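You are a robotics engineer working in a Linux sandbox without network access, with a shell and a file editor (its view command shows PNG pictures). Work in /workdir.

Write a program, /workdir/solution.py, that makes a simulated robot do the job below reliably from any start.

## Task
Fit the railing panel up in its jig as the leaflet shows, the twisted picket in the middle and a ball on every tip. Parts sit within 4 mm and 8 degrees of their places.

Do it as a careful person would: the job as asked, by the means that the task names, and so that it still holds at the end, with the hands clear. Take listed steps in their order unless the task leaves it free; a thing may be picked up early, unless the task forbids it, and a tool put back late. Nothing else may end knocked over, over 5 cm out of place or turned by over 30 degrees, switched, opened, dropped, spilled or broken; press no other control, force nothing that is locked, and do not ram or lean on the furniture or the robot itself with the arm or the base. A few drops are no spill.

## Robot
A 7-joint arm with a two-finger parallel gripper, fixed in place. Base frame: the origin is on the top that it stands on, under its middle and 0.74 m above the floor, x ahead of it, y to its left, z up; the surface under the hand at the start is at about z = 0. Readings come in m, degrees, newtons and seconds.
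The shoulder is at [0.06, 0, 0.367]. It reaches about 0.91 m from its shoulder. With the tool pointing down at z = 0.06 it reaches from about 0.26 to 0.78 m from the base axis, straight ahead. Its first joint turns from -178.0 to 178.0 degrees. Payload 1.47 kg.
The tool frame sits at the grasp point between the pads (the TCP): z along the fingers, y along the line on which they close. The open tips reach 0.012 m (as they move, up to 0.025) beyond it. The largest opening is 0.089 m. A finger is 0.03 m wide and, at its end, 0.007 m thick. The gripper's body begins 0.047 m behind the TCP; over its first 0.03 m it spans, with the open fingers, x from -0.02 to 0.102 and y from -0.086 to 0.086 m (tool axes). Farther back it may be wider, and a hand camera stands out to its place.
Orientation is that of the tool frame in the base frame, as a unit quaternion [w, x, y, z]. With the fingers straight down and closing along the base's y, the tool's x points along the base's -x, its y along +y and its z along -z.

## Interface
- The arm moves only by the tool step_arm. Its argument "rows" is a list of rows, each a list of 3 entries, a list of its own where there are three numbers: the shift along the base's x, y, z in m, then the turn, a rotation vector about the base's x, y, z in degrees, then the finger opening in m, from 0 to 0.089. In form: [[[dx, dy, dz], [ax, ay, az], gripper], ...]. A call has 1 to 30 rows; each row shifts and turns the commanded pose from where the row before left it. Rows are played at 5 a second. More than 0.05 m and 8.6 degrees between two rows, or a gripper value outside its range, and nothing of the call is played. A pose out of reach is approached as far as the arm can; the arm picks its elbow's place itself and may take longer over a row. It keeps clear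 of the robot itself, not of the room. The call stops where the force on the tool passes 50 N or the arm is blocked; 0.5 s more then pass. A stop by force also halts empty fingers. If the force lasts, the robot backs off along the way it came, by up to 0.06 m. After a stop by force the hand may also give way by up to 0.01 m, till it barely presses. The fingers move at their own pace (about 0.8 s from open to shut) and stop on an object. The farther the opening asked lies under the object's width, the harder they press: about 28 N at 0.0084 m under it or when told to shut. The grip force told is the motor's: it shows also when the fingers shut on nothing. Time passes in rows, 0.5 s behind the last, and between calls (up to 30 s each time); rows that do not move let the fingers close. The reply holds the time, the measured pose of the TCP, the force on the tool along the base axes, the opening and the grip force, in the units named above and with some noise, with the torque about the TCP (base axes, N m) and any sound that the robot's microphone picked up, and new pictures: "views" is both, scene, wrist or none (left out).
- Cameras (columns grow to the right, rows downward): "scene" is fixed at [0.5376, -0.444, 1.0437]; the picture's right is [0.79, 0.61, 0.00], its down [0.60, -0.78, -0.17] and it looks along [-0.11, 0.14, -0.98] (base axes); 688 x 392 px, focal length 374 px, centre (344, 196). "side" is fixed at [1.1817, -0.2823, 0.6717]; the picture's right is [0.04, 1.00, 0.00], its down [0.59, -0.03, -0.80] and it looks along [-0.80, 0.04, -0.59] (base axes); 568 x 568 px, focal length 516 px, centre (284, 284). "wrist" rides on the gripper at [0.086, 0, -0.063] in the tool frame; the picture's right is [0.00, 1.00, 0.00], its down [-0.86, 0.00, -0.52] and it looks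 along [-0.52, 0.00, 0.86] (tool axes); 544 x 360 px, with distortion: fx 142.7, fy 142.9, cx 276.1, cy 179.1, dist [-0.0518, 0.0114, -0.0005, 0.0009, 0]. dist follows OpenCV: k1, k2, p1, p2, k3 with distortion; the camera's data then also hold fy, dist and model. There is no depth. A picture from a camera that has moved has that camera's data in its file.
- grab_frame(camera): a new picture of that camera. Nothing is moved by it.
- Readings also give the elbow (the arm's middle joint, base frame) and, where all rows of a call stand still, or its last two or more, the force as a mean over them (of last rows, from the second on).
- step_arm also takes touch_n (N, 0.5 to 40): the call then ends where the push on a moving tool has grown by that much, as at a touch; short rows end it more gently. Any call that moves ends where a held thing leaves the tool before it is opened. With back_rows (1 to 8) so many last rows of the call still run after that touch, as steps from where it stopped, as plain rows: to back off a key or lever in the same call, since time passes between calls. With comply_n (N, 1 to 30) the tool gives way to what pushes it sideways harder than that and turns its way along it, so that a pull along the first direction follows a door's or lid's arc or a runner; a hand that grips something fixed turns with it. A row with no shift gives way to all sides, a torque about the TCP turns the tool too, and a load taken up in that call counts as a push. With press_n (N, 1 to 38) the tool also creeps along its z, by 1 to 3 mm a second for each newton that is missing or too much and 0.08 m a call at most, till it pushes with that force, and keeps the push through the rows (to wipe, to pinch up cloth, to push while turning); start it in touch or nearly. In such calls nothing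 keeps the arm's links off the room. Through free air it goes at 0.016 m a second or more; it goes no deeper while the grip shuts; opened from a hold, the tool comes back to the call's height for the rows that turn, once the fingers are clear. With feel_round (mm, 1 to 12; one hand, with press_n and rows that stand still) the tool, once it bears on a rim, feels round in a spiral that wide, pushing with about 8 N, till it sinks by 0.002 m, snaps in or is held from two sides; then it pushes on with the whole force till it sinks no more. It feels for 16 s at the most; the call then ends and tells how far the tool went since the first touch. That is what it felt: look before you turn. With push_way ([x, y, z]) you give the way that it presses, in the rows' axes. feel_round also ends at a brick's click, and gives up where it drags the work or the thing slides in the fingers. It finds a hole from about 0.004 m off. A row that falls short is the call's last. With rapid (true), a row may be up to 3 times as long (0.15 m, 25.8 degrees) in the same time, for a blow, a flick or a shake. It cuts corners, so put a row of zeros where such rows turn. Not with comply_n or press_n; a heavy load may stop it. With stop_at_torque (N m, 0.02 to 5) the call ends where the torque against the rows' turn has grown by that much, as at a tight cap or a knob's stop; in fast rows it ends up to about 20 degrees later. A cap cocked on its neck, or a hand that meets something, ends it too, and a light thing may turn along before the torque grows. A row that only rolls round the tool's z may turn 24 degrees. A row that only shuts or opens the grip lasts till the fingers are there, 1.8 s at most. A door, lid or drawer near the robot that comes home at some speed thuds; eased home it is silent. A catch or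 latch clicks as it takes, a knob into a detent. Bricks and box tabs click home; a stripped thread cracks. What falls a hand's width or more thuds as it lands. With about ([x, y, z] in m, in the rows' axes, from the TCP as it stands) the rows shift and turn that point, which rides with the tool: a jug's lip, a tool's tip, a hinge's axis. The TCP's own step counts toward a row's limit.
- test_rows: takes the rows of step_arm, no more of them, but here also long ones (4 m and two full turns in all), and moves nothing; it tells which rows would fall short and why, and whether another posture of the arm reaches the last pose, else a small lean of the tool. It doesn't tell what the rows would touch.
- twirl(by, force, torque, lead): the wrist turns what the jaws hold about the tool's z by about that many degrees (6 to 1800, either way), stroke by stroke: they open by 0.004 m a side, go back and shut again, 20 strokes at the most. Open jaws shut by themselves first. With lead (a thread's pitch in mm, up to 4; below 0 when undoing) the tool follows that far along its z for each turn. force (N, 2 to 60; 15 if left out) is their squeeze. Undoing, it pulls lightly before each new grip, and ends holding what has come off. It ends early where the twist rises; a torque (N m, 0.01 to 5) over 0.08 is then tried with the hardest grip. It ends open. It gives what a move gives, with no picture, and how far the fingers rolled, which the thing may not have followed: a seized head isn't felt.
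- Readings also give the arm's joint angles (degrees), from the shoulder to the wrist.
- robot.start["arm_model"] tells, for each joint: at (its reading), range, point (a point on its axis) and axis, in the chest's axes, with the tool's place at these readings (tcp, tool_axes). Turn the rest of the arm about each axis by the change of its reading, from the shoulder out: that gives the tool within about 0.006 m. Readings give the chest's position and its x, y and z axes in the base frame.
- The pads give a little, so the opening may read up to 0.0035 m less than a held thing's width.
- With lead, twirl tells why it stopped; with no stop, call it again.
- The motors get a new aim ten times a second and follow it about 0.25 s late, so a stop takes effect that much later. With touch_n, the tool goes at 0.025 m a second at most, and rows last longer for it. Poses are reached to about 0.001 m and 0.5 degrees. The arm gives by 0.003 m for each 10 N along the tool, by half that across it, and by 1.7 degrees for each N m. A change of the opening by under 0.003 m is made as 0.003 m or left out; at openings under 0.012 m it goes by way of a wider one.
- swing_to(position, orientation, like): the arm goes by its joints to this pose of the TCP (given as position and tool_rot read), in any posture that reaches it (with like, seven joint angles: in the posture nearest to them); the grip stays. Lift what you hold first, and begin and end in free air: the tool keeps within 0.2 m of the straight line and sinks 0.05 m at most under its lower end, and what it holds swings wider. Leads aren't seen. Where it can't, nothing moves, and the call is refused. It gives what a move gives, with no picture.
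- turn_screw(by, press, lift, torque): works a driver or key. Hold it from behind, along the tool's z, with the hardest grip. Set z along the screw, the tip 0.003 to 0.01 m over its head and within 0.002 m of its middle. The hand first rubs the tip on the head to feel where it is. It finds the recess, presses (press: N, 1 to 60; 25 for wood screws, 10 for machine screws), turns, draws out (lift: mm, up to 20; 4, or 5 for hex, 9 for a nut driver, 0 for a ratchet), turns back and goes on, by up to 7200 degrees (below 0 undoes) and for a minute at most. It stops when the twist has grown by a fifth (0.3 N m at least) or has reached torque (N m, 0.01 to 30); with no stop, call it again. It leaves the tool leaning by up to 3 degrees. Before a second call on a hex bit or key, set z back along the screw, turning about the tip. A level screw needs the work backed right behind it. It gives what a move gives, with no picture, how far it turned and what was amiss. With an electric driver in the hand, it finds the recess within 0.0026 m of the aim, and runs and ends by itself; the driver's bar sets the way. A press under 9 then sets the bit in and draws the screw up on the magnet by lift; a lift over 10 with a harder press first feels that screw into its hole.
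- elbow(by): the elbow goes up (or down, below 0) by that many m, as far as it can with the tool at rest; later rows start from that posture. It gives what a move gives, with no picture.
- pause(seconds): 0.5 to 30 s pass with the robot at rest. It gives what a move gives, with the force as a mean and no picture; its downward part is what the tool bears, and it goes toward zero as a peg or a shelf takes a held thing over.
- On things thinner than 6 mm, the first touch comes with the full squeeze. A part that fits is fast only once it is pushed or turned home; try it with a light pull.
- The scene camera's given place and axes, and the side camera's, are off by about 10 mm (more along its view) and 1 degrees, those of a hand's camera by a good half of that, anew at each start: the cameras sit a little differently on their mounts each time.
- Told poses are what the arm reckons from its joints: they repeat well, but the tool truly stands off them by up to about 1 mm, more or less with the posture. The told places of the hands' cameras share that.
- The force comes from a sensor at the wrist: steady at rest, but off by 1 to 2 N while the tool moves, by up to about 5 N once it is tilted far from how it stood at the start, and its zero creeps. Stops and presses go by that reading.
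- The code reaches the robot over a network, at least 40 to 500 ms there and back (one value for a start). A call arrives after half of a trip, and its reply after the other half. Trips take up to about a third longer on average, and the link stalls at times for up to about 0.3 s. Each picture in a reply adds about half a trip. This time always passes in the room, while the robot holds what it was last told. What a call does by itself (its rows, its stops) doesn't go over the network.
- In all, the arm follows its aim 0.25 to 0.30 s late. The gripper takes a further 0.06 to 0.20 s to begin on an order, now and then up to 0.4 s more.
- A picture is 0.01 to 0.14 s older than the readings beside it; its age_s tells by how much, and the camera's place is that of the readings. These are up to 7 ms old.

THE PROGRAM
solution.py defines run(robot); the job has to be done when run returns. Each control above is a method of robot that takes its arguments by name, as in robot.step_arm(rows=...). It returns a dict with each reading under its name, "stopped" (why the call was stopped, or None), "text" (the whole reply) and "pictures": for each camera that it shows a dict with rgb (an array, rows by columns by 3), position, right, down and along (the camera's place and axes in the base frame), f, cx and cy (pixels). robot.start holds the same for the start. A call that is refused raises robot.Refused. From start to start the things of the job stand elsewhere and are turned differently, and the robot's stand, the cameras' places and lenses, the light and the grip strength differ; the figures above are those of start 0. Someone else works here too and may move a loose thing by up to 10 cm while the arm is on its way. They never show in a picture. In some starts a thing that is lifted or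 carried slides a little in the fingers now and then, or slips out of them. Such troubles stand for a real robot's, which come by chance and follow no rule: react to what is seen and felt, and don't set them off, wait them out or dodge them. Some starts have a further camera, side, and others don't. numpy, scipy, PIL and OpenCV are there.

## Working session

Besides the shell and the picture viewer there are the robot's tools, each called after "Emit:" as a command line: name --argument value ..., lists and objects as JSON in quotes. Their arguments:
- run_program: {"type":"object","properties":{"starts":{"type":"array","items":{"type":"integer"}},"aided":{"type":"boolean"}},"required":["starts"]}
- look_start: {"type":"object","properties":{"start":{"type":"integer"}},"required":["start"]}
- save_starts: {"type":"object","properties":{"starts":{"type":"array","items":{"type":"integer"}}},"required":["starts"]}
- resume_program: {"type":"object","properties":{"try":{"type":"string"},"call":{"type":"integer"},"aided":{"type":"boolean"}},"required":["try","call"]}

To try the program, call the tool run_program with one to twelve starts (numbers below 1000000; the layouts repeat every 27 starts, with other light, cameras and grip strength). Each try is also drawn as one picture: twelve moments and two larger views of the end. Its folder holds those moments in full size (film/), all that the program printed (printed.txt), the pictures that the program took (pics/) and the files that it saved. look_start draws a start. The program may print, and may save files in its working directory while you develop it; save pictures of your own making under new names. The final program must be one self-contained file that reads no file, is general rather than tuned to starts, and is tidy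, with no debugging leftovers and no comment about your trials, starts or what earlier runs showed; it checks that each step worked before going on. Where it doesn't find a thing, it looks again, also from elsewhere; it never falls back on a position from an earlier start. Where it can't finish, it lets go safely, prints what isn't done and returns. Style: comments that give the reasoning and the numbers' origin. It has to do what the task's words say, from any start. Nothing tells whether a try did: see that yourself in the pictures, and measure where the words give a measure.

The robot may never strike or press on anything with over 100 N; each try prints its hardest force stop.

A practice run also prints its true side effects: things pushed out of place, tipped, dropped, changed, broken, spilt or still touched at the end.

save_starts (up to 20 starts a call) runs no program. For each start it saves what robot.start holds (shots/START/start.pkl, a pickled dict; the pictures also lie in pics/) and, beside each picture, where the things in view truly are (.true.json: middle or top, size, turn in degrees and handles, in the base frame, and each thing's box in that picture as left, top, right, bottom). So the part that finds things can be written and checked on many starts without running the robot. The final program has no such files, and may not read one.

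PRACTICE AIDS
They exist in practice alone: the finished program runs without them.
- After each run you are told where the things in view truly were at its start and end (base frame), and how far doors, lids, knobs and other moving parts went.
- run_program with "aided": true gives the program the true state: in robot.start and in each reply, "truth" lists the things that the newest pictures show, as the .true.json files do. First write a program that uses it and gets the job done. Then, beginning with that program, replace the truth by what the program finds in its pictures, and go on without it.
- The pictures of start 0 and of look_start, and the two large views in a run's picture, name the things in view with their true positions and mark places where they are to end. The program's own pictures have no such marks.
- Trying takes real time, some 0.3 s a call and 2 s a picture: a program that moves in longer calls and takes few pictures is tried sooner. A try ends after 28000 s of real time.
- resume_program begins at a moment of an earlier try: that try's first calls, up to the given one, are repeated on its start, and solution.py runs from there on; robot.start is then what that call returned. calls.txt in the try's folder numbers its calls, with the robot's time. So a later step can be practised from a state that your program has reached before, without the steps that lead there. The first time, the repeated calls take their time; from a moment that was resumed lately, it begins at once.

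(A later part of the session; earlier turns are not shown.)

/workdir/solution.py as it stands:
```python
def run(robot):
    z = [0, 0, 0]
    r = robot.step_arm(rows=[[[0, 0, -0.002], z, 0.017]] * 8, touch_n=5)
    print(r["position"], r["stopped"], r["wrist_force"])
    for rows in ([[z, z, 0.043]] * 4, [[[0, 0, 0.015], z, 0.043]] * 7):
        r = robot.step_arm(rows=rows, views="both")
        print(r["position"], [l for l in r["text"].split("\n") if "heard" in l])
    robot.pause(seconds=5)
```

```bash
cd /workdir; ls dev dev/src runs | head -120; wc -l dev/src/*.py; cat dev/mk.sh dev/opt.py dev/show.sh
```

```text
dev:
ba1.pkl
ba1.py
ba2.pkl
ba2.py
base.py
col.py
collect.py
debug.py
e1.py
e2.py
e3.py
e4.py
e5.py
ed.py
eng.py
exp1.py
exp2.py
f1.py
f2.py
fk.py
gfit.py
lay.py
lib.py
mk.sh
mont.py
o.png
opt.py
post.py
res.py
show.sh
src
src_029
t1.py
t10.py
t11.py
t12.py
t13.py
t14.py
t15.py
t16.py
t17.py
t18.py
t19.py
t2.py
t20.py
t21.py
t22.py
t23.py
t24.py
t25.py
t26.py
t27.py
t28.py
t29.py
t3.py
t30.py
t31.py
t32.py
t33.py
t34.py
t35.py
t36.py
t37.py
t38.py
t39.py
t4.py
t5.py
t6.py
t7.py
t8.py
t9.py
vis0.py

dev/src:
10_head.py
15_parts.py
20_arm.py
30_vision.py
35_find.py
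38_room.py
40_job.py

runs:
002_start1
004_start0
005_start2
005_start23
006_start0
007_start0
008_start0
009_start0
010_start0
011_start0
012_start0
013_start0
014_start0
015_start0
016_start0
017_start0
018_start1
018_start9
019_start1
020_start1
021_start12
021_start20
021_start23
021_start5
022_start1
022_start12
022_start23
023_start23
024_start0
025_start0
026_start0
027_start0
027_start3
028_start0
028_start3
029_start0
   75 dev/src/10_head.py
  142 dev/src/15_parts.py
  164 dev/src/20_arm.py
  343 dev/src/30_vision.py
  290 dev/src/35_find.py
  247 dev/src/38_room.py
  539 dev/src/40_job.py
 1800 total
#!/bin/bash
cd /workdir; cat dev/src/*.py $@ > solution.py; python3 -m pyflakes solution.py 2>/dev/null; python3 -c "import ast;ast.parse(open('solution.py').read())"; wc -l solution.py
DROP = 0.25
#!/bin/bash
# show.sh run : the log without routine lines
f=/workdir/runs/$1/dbg.txt
grep -v "   track 0.[6-9]\|   track 1.0\|   width\|   inplace 0.[5-9]\|   inplace 1\|   held 0.[6-9]\|insert (0, 0) dz -\?[0-3]\.\|fit_bar  dz -\?[0-2]\.\|fit_round (0, 0) dz -[6-9]\.\|fit_round (0, 0) dz -1[0-9]\|set_down  dz -\?[0-2]\." $f | grep -v "FETCH.*cost [0-9] \|FETCH.*cost [1-7][0-9] .*l[0-4][0-9]\?$\|ROUND.*kept 0 of 0; missing 0\|^Trying again: stopped in row [0-9]*: the held"| sed 's/; the commanded pose is now the measured one//; s/  */ /g' | cut -c1-${2:-170}
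```

```bash
cd /workdir; cat dev/src/10_head.py dev/src/15_parts.py dev/src/20_arm.py
```

```text
"""Fit up the railing panel in its jig, in the order of the leaflet."""

from collections import Counter, namedtuple
from functools import cached_property, lru_cache
from itertools import cycle, product

import cv2
import numpy as np
from scipy.ndimage import gaussian_filter1d
from scipy.optimize import least_squares
from scipy.spatial.transform import Rotation

MM = 0.001
EX, EY, EZ = np.eye(3)


def unit(v):
    return v / np.linalg.norm(v, axis=-1, keepdims=True)


def turn(axis, degrees):
    return Rotation.from_rotvec(np.radians(degrees) * np.asarray(axis, float)).as_matrix()


def rotvec(R):
    """The rotation vector of a matrix, in degrees."""
    return Rotation.from_matrix(R).as_rotvec(degrees=True)


def heading(v):
    return np.degrees(np.arctan2(v[1], v[0]))


def wrap(angle, period=360.0):
    return (angle + period / 2) % period - period / 2


class Pose:
    """A rigid placement: a rotation R, then a shift p."""

    def __init__(self, p=(0, 0, 0), R=np.eye(3)):
        self.p, self.R = np.array(p, float), np.array(R, float)

    def __matmul__(self, other):
        return Pose(self.p + self.R @ other.p, self.R @ other.R)

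    def __call__(self, points):
        return self.p + np.asarray(points, float) @ self.R.T

    def inv(self):
        return Pose(-self.p @ self.R, self.R.T)

    def moved(self, shift):
        return Pose(self.p + shift, self.R)

    def at(self, z):
        return Pose([self.p[0], self.p[1], z], self.R)


def hand(yaw, lean=0.0):
    """Tool axes for fingers that point down, with the camera facing the heading `yaw`.

    A positive lean swings the finger tips towards the camera's side, which raises the camera.
    """
    return turn(EZ, yaw) @ turn(EY, lean) @ np.diag([-1.0, 1.0, -1.0])


class Mishap(Exception):
    """A step did not work out; the caller looks again and decides how to go on."""


class Misjudged(Mishap):
    """A closer look has changed the plan. Nothing has been touched."""


# --------------------------------------------------------------------------------------------
# The parts. Sizes in mm, measured in close pictures and by the grip.
# --------------------------------------------------------------------------------------------

Solid = namedtuple("Solid", "shape middle half")  # shape: box, rod (along z), ball or hole


class Kind:
    """A sort of part: its colour, its width between the jaws and the solids that make it up."""

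    def __init__(self, name, colour, width, solids):
        self.name, self.colour, self.width, self.solids = name, colour, width, solids


def solid(shape, half_x, half_y, bottom, top, x=0.0):
    return Solid(shape, np.array([x, 0, (bottom + top) / 2]) * MM,
                 np.array([half_x, half_y, (top - bottom) / 2]) * MM)


def rail_kind(name, width, height):
    holes = [solid("hole", 6, 6, height / 2 - 2, height / 2, x=65 * i) for i in range(-2, 3)]
    return Kind(name, "steel", width * MM,
                [solid("box", 150, width / 2, -height / 2, height / 2)] + holes)


def bar_kind(name, width, *waist):
    # Both ends taper from 12 to 7 mm square over their last 4 mm.
    return Kind(name, "iron", width * MM,
                [solid("box", 6, 6, -86, 86), solid("box", 3.5, 3.5, -90, 90), *waist])


def ball_kind(name, colour, radius, centre):
    return Kind(name, colour, 2 * radius * MM,
                [solid("ball", radius, radius, centre - radius, centre + radius),
                 solid("rod", 12, 12, 0, 12), solid("rod", 8.5, 8.5, 12, 20)])


# Rails lie along their x and bars along their z, both about their middles.
# Shoes and balls have their origin in the middle of the face that they stand on.
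JIG = Kind("jig", "blue", 0.08, [solid("box", 180, 40, 0, 8)])
TUBE = rail_kind("tube rail", 30, 20)
FLAT = rail_kind("flat rail", 25, 8)
POST = bar_kind("end post", 20, solid("box", 10, 10, -70, 70))
PLAIN = bar_kind("plain picket", 12)
TWISTED = bar_kind("twisted picket", 16, solid("rod", 7.5, 7.5, -58, 58))
SHOE = Kind("shoe", "black", 0.029, [solid("rod", 10, 10, 0, 23),
                                     solid("rod", 14.5, 14.5, 1, 9.5), solid("rod", 11.5, 11.5, 13, 21)])
LARGE = ball_kind("large ball", "silver", 18, 34)
SMALL = ball_kind("small ball", "gold", 12, 29)
RAILS, BARS, FITTINGS = (TUBE, FLAT), (POST, PLAIN, TWISTED), (SHOE, LARGE, SMALL)


def alike(kind):
    """The two sorts of picket are told apart for sure only once they are in the jaws."""
    return PLAIN if kind is TWISTED else kind


PITCH = 65 * MM  # from hole to hole
# Heights over the table in the finished panel.
JIG_TOP, TUBE_TOP, SHOULDER, FLAT_TOP, TIP = 0.008, 0.028, 0.168, 0.176, 0.188


def surface(part):
    """Points that span a solid, at most about 15 mm apart."""
    if part.shape in ("box", "hole"):
        points = list(product(*(np.linspace(-1, 1, 2 + int(h / 0.008)) for h in part.half)))
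    else:
        levels = np.linspace(-1, 1, 9 if part.shape == "ball" else 2)
        radii = np.sqrt(1 - levels ** 2) if part.shape == "ball" else np.ones(2)
        points = [turn(EZ, angle) @ [r, 0, z] for r, z in zip(radii, levels) for angle in range(0, 360, 30)]
    return part.middle + part.half * np.array(points)


SURFACES = {kind.name: [surface(part) for part in kind.solids] for kind in (JIG, *RAILS, *BARS, *FITTINGS)}


class Thing:
    """A part at a pose, with how well (0 to 1) the pictures bore that out."""

    def __init__(self, kind, pose, score=1.0):
        self.kind, self.pose, self.score = kind, pose, score

    @property
    def middle(self):
        return self.pose(self.kind.solids[0].middle)

    @property
    def points(self):
        return self.pose(np.vstack(SURFACES[self.kind.name]))

    @property
    def upright(self):
        """Within 15 degrees of the way it is fitted; the jaws square up that much."""
        return self.pose.R[2, 2] > 0.966

    @property
    def on_end(self):
        return abs(self.axis[2]) > 0.8

    @property
    def axis(self):
        """The direction of its length."""
        return self.pose.R[:, 0 if self.kind in RAILS else 2]

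    def line(self, count):
        """Points from end to end of a rail or bar."""
        return self.middle + np.linspace(-1, 1, count)[:, None] * max(self.kind.solids[0].half) * self.axis

    def distance(self, point):
        return np.linalg.norm(self.points - point, axis=1).min()

    def meets(self, point):
        """Whether the point lies within 4 mm of the box round its first solid."""
        _, middle, half = self.kind.solids[0]
        return np.all(np.abs(self.pose.inv()(point) - middle) < half + 0.004)


def resting(kind, spot, R):
    """A part with those axes that rests on a level face, the middle of its first solid over that spot."""
    pose = Pose(spot - R @ kind.solids[0].middle, R)
    return Thing(kind, pose.moved((spot[2] - Thing(kind, pose).points[:, 2].min()) * EZ))


def laid_along(kind, middle, axis, roll=0):
    """A rail or bar along that line, rolled from level by so many degrees, but not sunk into the table."""
    across = unit(np.cross(EZ, axis))
    R = np.column_stack([axis, across, np.cross(axis, across)]) @ turn(EX, roll) @ turn(EY, 90 * (kind in BARS))
    return Thing(kind, Pose(middle - min(Thing(kind, Pose(middle, R)).points[:, 2].min(), 0) * EZ, R))


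def lying(kind, direction):
    """Axes of a shoe or ball on its side, its foot towards that heading."""
    # The large ball's sphere is 6 mm thicker than its collar, 34 mm along, which raises it by 10 degrees.
    # A shoe rests on its flange alone, or 12 degrees farther over with its head down too.
    return turn(EZ, direction) @ turn(EY, {LARGE: -80, SMALL: -90, SHOE: -96}[kind])


def rests(kind):
    """The ways a shoe or ball can rest: standing, on its side or, a shoe only, on its head."""
    return [np.eye(3), *(lying(kind, direction) for direction in range(0, 360, 45))] + [turn(EX, 180)] * (kind is SHOE)


# --------------------------------------------------------------------------------------------
# Moving
# --------------------------------------------------------------------------------------------

def tip_reach(opening):
    """How far the finger tips lie beyond the TCP: 24.5 mm shut, 12 mm wide open."""
    return 0.0245 - 1.58 * opening ** 2


def between(start, goal, step, pace):
    """Poses from start to goal, both included, at most `step` m and `pace` degrees apart."""
    shift, spin = goal.p - start.p, rotvec(goal.R @ start.R.T)
    count = int(np.ceil(max(np.linalg.norm(shift) / step, np.linalg.norm(spin) / pace, 1e-6)))
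    return [Pose(start.p + t * shift, turn(spin, t) @ start.R) for t in np.linspace(0, 1, count + 1)]


class Arm:
    """Moves in absolute poses: short ways by rows, long ways by the joints.

    Over long rows the robot lets its elbow drift sideways, as far as the wall. So the posture at the
    end of every long move is worked out here, with the elbow up.
    """

    # How firmly each joint is kept at its first guess: the third turns the elbow, the fifth the forearm.
    STIFFNESS = np.array([0, 0, 2e-3, 0, 1e-4, 0, 0])

    def __init__(self, robot):
        self.robot = robot
        self.read(robot.start)
        self.aim = self.first_pose = self.pose
        self.opening = min(self.width, 0.089)
        model = robot.start["arm_model"]
        self.joints = list(zip(np.add(robot.start["chest position"], model["point"]),
                               unit(np.array(model["axis"])), model["at"]))
        self.least, self.most = np.array(model["range"]).T
        # The elbow is straight at 23 degrees; 34 leave 3 mm of reach. Bent farther than this, elbow and
        # wrist bring the hand close to the arm. Near the last joint's stop, rows swing the elbow out.
        self.least[3:], self.most[3:] = (34, -130, -65, -170), (168, 130, 150, 170)

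    def read(self, reply):
        w, x, y, z = reply["tool_rot"]
        self.reply = reply
        self.pose = Pose(reply["position"], Rotation.from_quat([x, y, z, w]).as_matrix())
        self.angles, self.width = np.array(reply["joint angles"]), reply["grip_width"]

    @property
    def holds(self):
        """The jaws have stopped well short of the opening asked."""
        return self.width > self.opening + 0.003

    def chain(self, postures):
        """For rows of joint angles: a point on each joint's axis, those axes, the TCP and the tool's axes."""
        p, R, points, axes = np.zeros((len(postures), 3)), np.eye(3), [], []
        for (point, axis, first), angles in zip(self.joints, postures.T):
            points.append(p + R @ point)
            R = R @ turn(axis, angles[:, None] - first)
            axes.append(R @ axis)
            p = points[-1] - R @ point
        return np.stack(points, 1), np.stack(axes, 1), p + R @ self.first_pose.p, R @ self.first_pose.R

    def postures(self, poses, like=None):
        """Joint angles for each pose, near `like` or else with the elbow up. Out of reach, the elbow is straight."""
        tcp, tool = np.array([pose.p for pose in poses]), np.array([pose.R for pose in poses])
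        if like is None:  # Face the wrist, 0.27 m behind the TCP, and bend as for work on the table.
            azimuth = heading((tcp - 0.27 * tool[:, :, 2]).T)
            like = np.tile([0.0, 20, 0, 110, 0, 45, 0], (len(poses), 1))
            like[:, 0], like[:, 6] = azimuth, wrap(azimuth - heading(tool[:, :, 1].T) - 90)
        angles = np.broadcast_to(like, (len(poses), 7)).copy()
        for _ in range(25):  # Damped Newton steps, in which 0.3 m count as much as a radian.
            points, axes, p, R = self.chain(angles)
            slopes = np.dstack([np.cross(axes, p[:, None] - points) / 0.3, axes])
            miss = np.hstack([np.degrees(tcp - p) / 0.3, rotvec(tool @ R.transpose(0, 2, 1))])
            step = np.linalg.solve(slopes @ slopes.transpose(0, 2, 1) + np.diag(self.STIFFNESS + 1e-3),
                                   slopes @ miss[..., None] - (self.STIFFNESS * (angles - like))[..., None])[..., 0]
            angles += step / np.maximum(np.abs(step).max(1, keepdims=True) / 20, 1)
            angles[:, 3] = np.maximum(angles[:, 3], 25)
            if np.abs(step).max() < 0.3:
                break
        angles[np.abs(miss).max(1) > 1, 3] = 23
        angles[:, 6] = wrap(angles[:, 6])
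        return angles

    def leeway(self, postures):
        """How many degrees each posture is from the nearest end of a joint's range."""
        return np.minimum(postures - self.least, self.most - postures).min(1)

    def drawn_in(self, pose, like):
        """The pose, moved towards the base as far as it takes to be well within reach."""
        poses = [pose.moved(-k * unit(pose.p * [1, 1, 0])) for k in np.arange(0, 0.2, 0.004)]
        return poses[np.argmax(self.postures(poses, like)[:, 3] > self.least[3] + 7)]

    def go(self, *goals, step=0.035, pace=8.0, rest=0, views="none", **options):
        """Pass through the poses, then stand for `rest` rows. Returns why it stopped, or None."""
        rows = []
        for goal in goals:
            poses, self.aim = between(self.aim, goal, step, pace), goal
            rows += [[(b.p - a.p).tolist(), rotvec(b.R @ a.R.T).tolist(), self.opening]
                     for a, b in zip(poses, poses[1:])]
        rows += [[[0, 0, 0], [0, 0, 0], self.opening]] * rest
        while rows:
            batch, rows = rows[:30], rows[30:]
            self.read(self.robot.step_arm(rows=batch, views="none" if rows else views, **options))
            stopped = self.reply["stopped"] or next((key for key in self.reply if "out of reach" in key), None)
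            if stopped:
                self.aim = self.pose
                return stopped
        return None

    def travel(self, *goals, **options):
        """A move through free air: any stop is a mishap."""
        stopped = self.go(*goals, **options)
        if stopped:
            raise Mishap(stopped)

    def rise(self, z, **options):
        """Go up to that height, and in towards the base if the reach calls for it."""
        self.travel(self.drawn_in(self.aim.at(max(z, self.aim.p[2])), self.angles), **options)

    def swing(self, goal, posture=None, stride=45):
        """Go by the joints, all in step; in strides, so that the robot has no other way to choose."""
        posture = self.postures([goal])[0] if posture is None else posture
        way = np.linspace(self.angles, posture, 2 + int(np.abs(posture - self.angles)[:6].max() / stride))[1:]
        for pose, like in zip([*map(Pose, *self.chain(way)[2:])][:-1] + [goal], way):
            x, y, z, w = Rotation.from_matrix(pose.R).as_quat()
            try:
                self.read(self.robot.swing_to(position=pose.p.tolist(), orientation=[w, x, y, z], like=like.tolist()))
            except self.robot.Refused as refusal:
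                raise Mishap(refusal) from None
            self.aim = self.pose if self.reply["stopped"] else pose
            if self.reply["stopped"]:
                raise Mishap(self.reply["stopped"])

    def follow(self, poses):
        """Go by the joints through poses that lie close together."""
        for pose in poses:
            self.swing(pose, self.postures([pose], self.angles)[0])

    def settle(self, goal):
        """Reach a pose closely: the joints stick by up to 1 mm, so aim off by what is missing."""
        self.travel(goal, rest=2)
        for _ in range(3):
            miss, skew = (goal.p - self.pose.p) * [1, 1, 0], goal.R @ self.pose.R.T
            if np.linalg.norm(miss) < 0.5 * MM and np.linalg.norm(rotvec(skew)) < 0.4:
                break
            self.travel(Pose(self.aim.p + miss, skew @ self.aim.R), rest=2)

    def feel(self, shift, force, step=2 * MM, **options):
        """Shift the tool until it meets that force. Returns True if it did."""
        return bool(self.go(self.aim.moved(shift), step=step, touch_n=force, **options))

    def twist(self, point, degrees):
        """Turn about the vertical through a point of the tool, pushing down with 3 N. Returns True if it jams."""
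        rows = [[[0, 0, 0], [0, 0, 2 * int(np.sign(degrees))], self.opening]] * int(abs(degrees) / 2)
        jam = {"stop_at_torque": 0.06} if degrees > 0 else {}
        self.read(self.robot.step_arm(rows=rows, about=(self.pose.R @ point * [1, 1, 0]).tolist(),
                                      press_n=3, push_way=[0, 0, -1], **jam))
        self.aim = self.pose
        return bool(self.reply["stopped"])

    def jaws(self, opening, **options):
        self.opening = float(np.clip(opening, 0, 0.089))
        self.go(rest=4, **options)
```

```bash
cd /workdir; cat dev/src/30_vision.py
```

```text
# --------------------------------------------------------------------------------------------
# Seeing
# --------------------------------------------------------------------------------------------

def ramp(x, zero, one):
    return np.clip((x - zero) / (one - zero), 0, 1)


def blur(image, sigma):
    return cv2.GaussianBlur(image.astype(np.float32), (0, 0), sigma)


def sample(image, uv, how=cv2.INTER_LINEAR):
    """The image at pixel places given as an array of rows by columns by 2."""
    return cv2.remap(image, uv.astype(np.float32), None, how)


def told_pose(picture):
    axes = np.array([picture["right"], picture["down"], picture["along"]]).T
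    return Pose(picture["position"], Rotation.from_matrix(axes).as_matrix())


class Picture:
    """A picture of any camera, taken at its word."""

    def __init__(self, picture):
        self.data = picture
        self.rgb = blur(picture["rgb"], 0.6)
        self.clear = np.ones(self.rgb.shape[:2], np.float32)

    @property
    def camera(self):
        return told_pose(self.data)

    def pixels(self, points):
        """Points in the camera's frame to pixels."""
        data = self.data
        k1, k2, p1, p2, _ = data.get("dist", [0] * 5)
        depth = np.maximum(points[..., 2], 1e-3)
        x, y = np.clip(points[..., 0] / depth, -3, 3), np.clip(points[..., 1] / depth, -3, 3)
        r2 = x * x + y * y
        k = 1 + k1 * r2 + k2 * r2 * r2
        x, y = x * k + 2 * p1 * x * y + p2 * (r2 + 2 * x * x), y * k + p1 * (r2 + 2 * y * y) + 2 * p2 * x * y
        return np.stack([data["f"] * x + data["cx"], data.get("fy", data["f"]) * y + data["cy"]], -1)

    def project(self, points):
        return self.pixels(self.camera.inv()(points))


class Eye:
    """What is known about the hand's camera: where it sits, and the colour it gives the wood."""

    def __init__(self, tool, picture):
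        self.told = self.mount = tool.inv() @ told_pose(picture)
        self.wood = None


class View(Picture):
    """A picture of the hand's camera."""

    def __init__(self, eye, picture, position, opening):
        super().__init__(picture)
        self.eye = eye
        # The camera's axes are told with one more digit than the tool's.
        self.tool = Pose(position, told_pose(picture).R @ eye.told.R.T)
        # The lens smears beyond 55 degrees off its axis, and the hand hides the foot of the picture.
        self.clear[:5] = self.clear[305:] = self.clear[:, :85] = self.clear[:, 467:] = 0
        inner, tip = opening / 2, tip_reach(opening)
        for side in (-1, 1):
            for box in (((-0.015, 0.015), (inner + 0.001, inner + 0.011), (-0.03, tip)),
                        ((-0.016, 0.016), (inner + 0.003, inner + 0.018), (-0.04, tip - 0.018)),
                        ((-0.016, 0.016), (inner * 0.6 + 0.007, inner + 0.03), (-0.07, tip - 0.042))):
                corners = np.array(list(product(*box))) * [1, side, 1]
                uv = self.pixels(eye.mount.inv()(corners))
                cv2.fillConvexPoly(self.clear, cv2.convexHull(uv.round().astype(np.int32)), 0)

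    @property
    def camera(self):
        return self.tool @ self.eye.mount

    def shows(self, point):
        return sample(self.clear, self.project(point)[None, None])[0, 0] > 0.99

    def clear_of(self, things):
        """The clear pixels, less those that the things cover."""
        clear = self.clear.copy()
        for thing in things:
            for points in SURFACES[thing.kind.name]:
                cv2.fillConvexPoly(clear, cv2.convexHull(self.project(thing.pose(points)).round().astype(np.int32)), 0)
        return cv2.erode(clear, np.ones((3, 3)))

    @cached_property
    def contrast(self):
        """Brightness and tint against the wood's. Shadows leave no mark in the tint."""
        q = self.rgb / self.eye.wood
        return np.dstack([q.mean(2), 1.5 * (q[..., 2] - q[..., 0])]).astype(np.float32)

    @cached_property
    def colours(self):
        """For each colour, how much each pixel looks like it (0 to 1).

        The hue, log(blue / red) against the wood's, hardly changes with the lighting: gold -0.8,
        brown racks -0.15, wood 0, floor, paper and silver 0.4, steel 0.6 and the jig 1.4.
        """
        q = self.rgb / self.eye.wood
        hue = np.log((q[..., 2] + 0.03) / (q[..., 0] + 0.03))
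        light = q[..., 1]
        # The hand shades the table, so brightness is taken against that of the wood nearby.
        wooden = (np.abs(hue) < 0.1) & (light > 0.4)
        light = light * (blur(wooden, 12) + 0.02) / (blur(wooden * light, 12) + 0.02)
        black = ramp(light, 0.55, 0.4) * ramp(hue, -0.3, -0.1) * ramp(hue, 1.0, 0.8)
        grey = ramp(hue, 0.1, 0.25) * ramp(hue, 1.1, 0.9)
        # The racks differ from the table more in log(green / red): by -0.08, against 0.02 for its grain.
        brown = ramp(np.log((q[..., 1] + 0.03) / (q[..., 0] + 0.03)), -0.035, -0.06)
        colours = {
            "wood": ramp(np.abs(hue), 0.17, 0.1) * ramp(light, 0.5, 0.65) * (1 - brown),
            "gold": ramp(hue, -0.2, -0.45),
            "silver": ramp(hue, 0.05, 0.2) * ramp(hue, 1.1, 0.9) * ramp(light, 0.3, 0.5),
            "steel": ramp(hue, 0.2, 0.45) * ramp(hue, 1.1, 0.9) * ramp(light, 1.1, 0.9),
            "iron": np.maximum(ramp(light, 0.8, 0.6) * ramp(hue, -0.14, -0.04) * ramp(hue, 1.0, 0.8),
                               grey * ramp(light, 1.2, 1.0)),
            "black": black,
            "blue": ramp(hue, 0.5, 1.0),
        }
        colours = {name: image.astype(np.float32) for name, image in colours.items()}
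        # Where the jig's blue fades into the wood, a thin line has the hue of silver.
        colours["silver"] = cv2.morphologyEx(colours["silver"], cv2.MORPH_OPEN, np.ones((3, 3)))
        # The twist's bright glints lie between its dark flanks.
        closed = cv2.morphologyEx(colours["iron"], cv2.MORPH_CLOSE, np.ones((7, 7)))
        colours["iron"] = np.maximum(colours["iron"], closed * grey.astype(np.float32))
        return colours


def outline(part, eye):
    """Points along the outline of one solid as seen from `eye`, with their tangents."""
    shape, middle, half = part
    eye = eye - middle
    lines = []

    def straight(centre, axis):
        count = max(2, min(25, int(half[axis] / 0.002)))
        along = np.linspace(-1, 1, count) * (half[axis] - min(0.002, 0.6 * half[axis]))
        lines.append((centre + along[:, None] * np.eye(3)[axis], np.tile(np.eye(3)[axis], (count, 1))))

    angles = np.linspace(0, 2 * np.pi, 36, endpoint=False)[:, None]
    if shape == "ball":
        towards, k = unit(eye), half[0] / np.linalg.norm(eye)
        a = unit(np.cross(towards, [0.1, 0.2, 1]))
        b = np.cross(towards, a)
        ring = a * np.cos(angles) + b * np.sin(angles)
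        lines.append((half[0] * (k * towards + np.sqrt(1 - k * k) * ring), np.cross(towards, ring)))
    elif shape == "rod":
        ring = EX * np.cos(angles) + EY * np.sin(angles)
        facing = ring @ eye > half[0]
        for end in (-1, 1):
            rim = ring[facing != (end * eye[2] > half[2])]
            lines.append((half[0] * rim + end * half[2] * EZ, np.cross(EZ, rim)))
            if facing.any():
                aside = end * np.degrees(np.arccos(half[0] / np.hypot(*eye[:2])))
                straight(half[0] * turn(EZ, heading(eye) + aside) @ EX, 2)
    else:
        for axis, first, second in product(range(3), (-1, 1), (-1, 1)):
            corner = np.roll([0, first, second], axis)
            faces_seen = np.sum(corner * eye > half)
            if (corner[2] == 1 and eye[2] > 0) if shape == "hole" else faces_seen == 1:
                straight(corner * half, axis)
    if not lines:
        return np.zeros((0, 3)), np.zeros((0, 3))
    return middle + np.vstack([p for p, _ in lines]), np.vstack([t for _, t in lines])


def in_line(part, eye, points):
    """Which of the sight lines from `eye` through the points meet the solid."""
    start, way = (eye - part.middle) / part.half, (points - eye) / part.half + 1e-12
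    near, far = np.zeros(len(points)), np.full(len(points), np.inf)
    round_axes = {"rod": 2, "ball": 3}.get(part.shape, 0)
    if round_axes:
        s, w = start[:round_axes], way[:, :round_axes]
        a, b = np.sum(w * w, 1), w @ s
        root = np.sqrt(np.maximum(b * b - a * (s @ s - 1), 0))
        near, far = np.maximum(near, (-b - root) / a), (-b + root) / a
    for axis in range(round_axes, 3):
        t = (np.array([[-1], [1]]) - start[axis]) / way[:, axis]
        near, far = np.maximum(near, t.min(0)), np.minimum(far, t.max(0))
    return near < far


def silhouette(view, kind, seen, others=()):
    """The part's outline in a view: points in its own frame, pixels and outward normals.

    `seen` is its pose in the camera's frame. Stretches in line with other things are left out.
    """
    eye = seen.inv().p
    found = []
    for part in kind.solids:
        points, tangents = outline(part, eye)
        uv = view.pixels(seen(points))
        along = unit(view.pixels(seen(points + 1e-4 * tangents)) - uv + 1e-9)
        normals = along[:, ::-1] * [-1, 1]
        outward = np.sign(np.sum((uv - view.pixels(seen(part.middle))) * normals, 1) + 1e-9)
        normals *= outward[:, None] * (-1 if part.shape == "hole" else 1)
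        keep = seen(points)[:, 2] > 0.02
        for other in kind.solids:
            if other is not part and "hole" not in (other.shape, part.shape):
                keep &= ~in_line(other, eye, points)
        found.append(np.hstack([points, uv, normals])[keep])
    found = np.vstack(found)
    for thing in others:
        camera = thing.pose.inv() @ view.camera
        for other in thing.kind.solids:
            found = found[~in_line(other, camera.p, (camera @ seen)(found[:, :3]))]
    if len(found):
        found = found[sample(view.clear, (found[:, 3:5] + 2 * found[:, 5:])[None])[0] > 0.99]
    return found[:, :3], found[:, 3:5], found[:, 5:]


def edges(view, colour, uv, normals, reach):
    """Search along each normal for the step from that colour to another: offsets and weights."""
    steps = np.arange(-reach - 2, reach + 2.01, 0.5)
    at = uv[:, None] + steps[:, None] * normals[:, None]
    along = normals[:, None, ::-1] * [-1, 1]
    # Silver is about as bright as the wood, so there the step in colour counts as well.
    image = np.dstack([view.contrast, 0.25 * view.colours[colour]]) if colour == "silver" else view.contrast
    profile = sum(sample(image, at + k * along, cv2.INTER_CUBIC) for k in (-1, 0, 1)) / 3
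    slope = np.linalg.norm(gaussian_filter1d(profile, 1.0, axis=1, order=1), axis=2) * 2
    # Shiny parts mirror the wood at their rim, so the inside is judged 2 and 4 px in.
    inside = np.maximum(*(sample(view.colours[colour], at - k * normals[:, None]) for k in (2, 4)))
    change = np.clip(inside - sample(view.colours[colour], at + 2 * normals[:, None]), 0, 1)[:, 4:-4]
    before, here, after = slope[:, 3:-5], slope[:, 4:-4], slope[:, 5:-3]
    steps = steps[4:-4]
    # 0.08 per pixel is the slope of a clear edge; the wood's grain gives about 0.02.
    weight = np.minimum(here / 0.08, 1) * (0.15 + 0.85 * change) * ((here >= before) & (here > after))
    pick = np.arange(len(uv)), np.argmax(weight * np.sqrt(here) * np.exp(-(steps / reach) ** 2), 1)
    bend = np.minimum(before[pick] - 2 * here[pick] + after[pick], -1e-9)
    offsets = steps[pick[1]] + 0.5 * np.clip(0.5 * (before[pick] - after[pick]) / bend, -1, 1)
    return offsets, weight[pick]


def adjust(views, kind, place, spread, reaches, others=()):
    """Fit parameters so that a part's outline meets the edges in the views.

    place(x, view) is the part's pose in that camera's frame; spread[i] is how far x[i] is expected
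    to lie from 0. Returns x and the share of the outline that has a fitting edge within a pixel.
    """
    spread = np.asarray(spread, float)
    free = np.flatnonzero(spread)
    x, swell, support = np.zeros(len(spread)), 0.0, 0.0
    for reach in reaches:
        rows, agreed = [], []
        for view in views:
            points, uv, normals = silhouette(view, kind, place(x, view), others)
            if len(points) < 4:
                continue
            offsets, weights = edges(view, kind.colour, uv, normals, reach)
            slopes = [np.sum((view.pixels(place(x + 0.01 * spread * (np.arange(len(x)) == i), view)(points))
                              - uv) * normals, 1) / 0.01 for i in free]
            # A last unknown: blur shrinks a small round thing by up to a pixel, which would read as distance.
            slopes.append(np.full(len(points), float(kind in FITTINGS)))
            agreed.append((np.abs(offsets - swell) < 1) * np.minimum(2 * weights, 1))
            # Neighbours along an edge err together: a view counts as 20 readings good to 0.3 px.
            rows.append(np.column_stack(slopes + [offsets, weights * min(1, 20 / len(points)) / 0.3 ** 2]))
        if not rows:
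            break
        rows = np.vstack(rows)
        J, offsets, weights = rows[:, :-2], rows[:, -2], rows[:, -1]
        step, so_far = np.zeros(len(free) + 1), np.append(x[free] / spread[free], 0)
        for scale in np.linspace(reach, max(0.5, reach / 4), 6):
            w = weights / (1 + ((offsets - J @ step) / scale) ** 2)
            step = np.linalg.solve(J.T @ (w[:, None] * J) + np.eye(len(step)), J.T @ (w * offsets) - so_far)
        x[free] += step[:-1] * spread[free]
        swell = step[-1]
        # A glimpse of a few points proves nothing.
        support = sum(map(np.sum, agreed)) / max(sum(map(len, agreed)), 30)
    return x, support


def nudge(pose, x, pivot):
    """Shift a pose by x[:3] mm and turn it by x[3:] degrees, in the axes of `pivot` and about it."""
    return pivot @ Pose(x[:3] * MM, turn(x[3:6], 1)) @ pivot.inv() @ pose


def refine(views, thing, spread, reaches=(5, 3, 2, 1.5, 1.5), pivot=None, others=()):
    """A thing that stands still, fitted to views. By default it turns about its origin, in base axes."""
    pivot = pivot or Pose(thing.pose.p)
    x, support = adjust(views, thing.kind, lambda x, view: view.camera.inv() @ nudge(thing.pose, x, pivot),
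                        spread, reaches, others)
    return Thing(thing.kind, nudge(thing.pose, x, pivot), support)


def refine_held(view, held, spread):
    """The same for a thing in the hand, its pose in the tool's frame. It moves in its own axes, about the TCP."""
    pivot = Pose(R=held.pose.R)
    x, support = adjust([view], held.kind, lambda x, view: view.eye.mount.inv() @ nudge(held.pose, x, pivot),
                        spread, (4, 3, 2, 1.5, 1.5))
    return Thing(held.kind, nudge(held.pose, x, pivot), support)


def calibrate(views, jig):
    """Find the camera's true mount together with the jig, from views with the hand turned many ways.

    The told mount is off by some 6 mm and 0.6 degrees, far more than the holes forgive.
    """
    eye = views[0].eye

    def poses(x):
        return nudge(eye.mount, x[:6], Pose(eye.mount.p)), nudge(jig, x[6:], Pose(jig.p))

    def place(x, view):
        mount, plate = poses(x)
        return (view.tool @ mount).inv() @ plate

    x, support = adjust(views, JIG, place, [8, 8, 8, 1, 1, 1, 20, 20, 1, 0, 0, 3],
                        (20, 14, 10, 6, 4, 3, 2, 1.5, 1.5))
    eye.mount, jig = poses(x)
    return jig, support


def blue_plates(picture):
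    """Blue patches on the table within reach, the most jig-like first: (misfit, pose)."""
    cell = 3 * MM
    line = np.arange(-0.9, 0.9, cell)
    grid = np.dstack([*np.meshgrid(line, line), np.full((len(line),) * 2, JIG_TOP)])
    blue = ((picture.rgb[..., 2] > 1.4 * picture.rgb[..., 0] + 4) * picture.clear).astype(np.float32)
    mask = (sample(blue, picture.project(grid)) > 0.5).astype(np.uint8)
    found = []
    for contour in cv2.findContours(mask, cv2.RETR_EXTERNAL, cv2.CHAIN_APPROX_NONE)[0]:
        centre, sides, angle = cv2.minAreaRect(contour)
        centre, (width, length) = line[0] + cell * np.array(centre), np.sort(sides) * cell
        if width > 0.04 and length > 0.1 and 0.25 < np.hypot(*centre) < 0.8:
            # The plate's x is its long side, taken to point away from the robot.
            yaw = heading(centre) + wrap(angle + 90 * (sides[1] > sides[0]) - heading(centre), 180)
            found.append((abs(length - 0.36) + 4 * abs(width - 0.08), Pose([*centre, 0], turn(EZ, yaw))))
    return sorted(found, key=lambda item: item[0])


def wood_colour(view, jig):
    """The median of the warm pixels round the jig."""
    around = np.dstack([*np.meshgrid(np.linspace(-0.25, 0.25, 50), np.linspace(-0.12, 0.12, 30)),
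                        np.zeros((30, 50))])
    rgb = sample(view.rgb, view.project(jig(around))).reshape(-1, 3)
    return np.median(rgb[rgb[:, 2] < 0.8 * rgb[:, 0]], 0)
```

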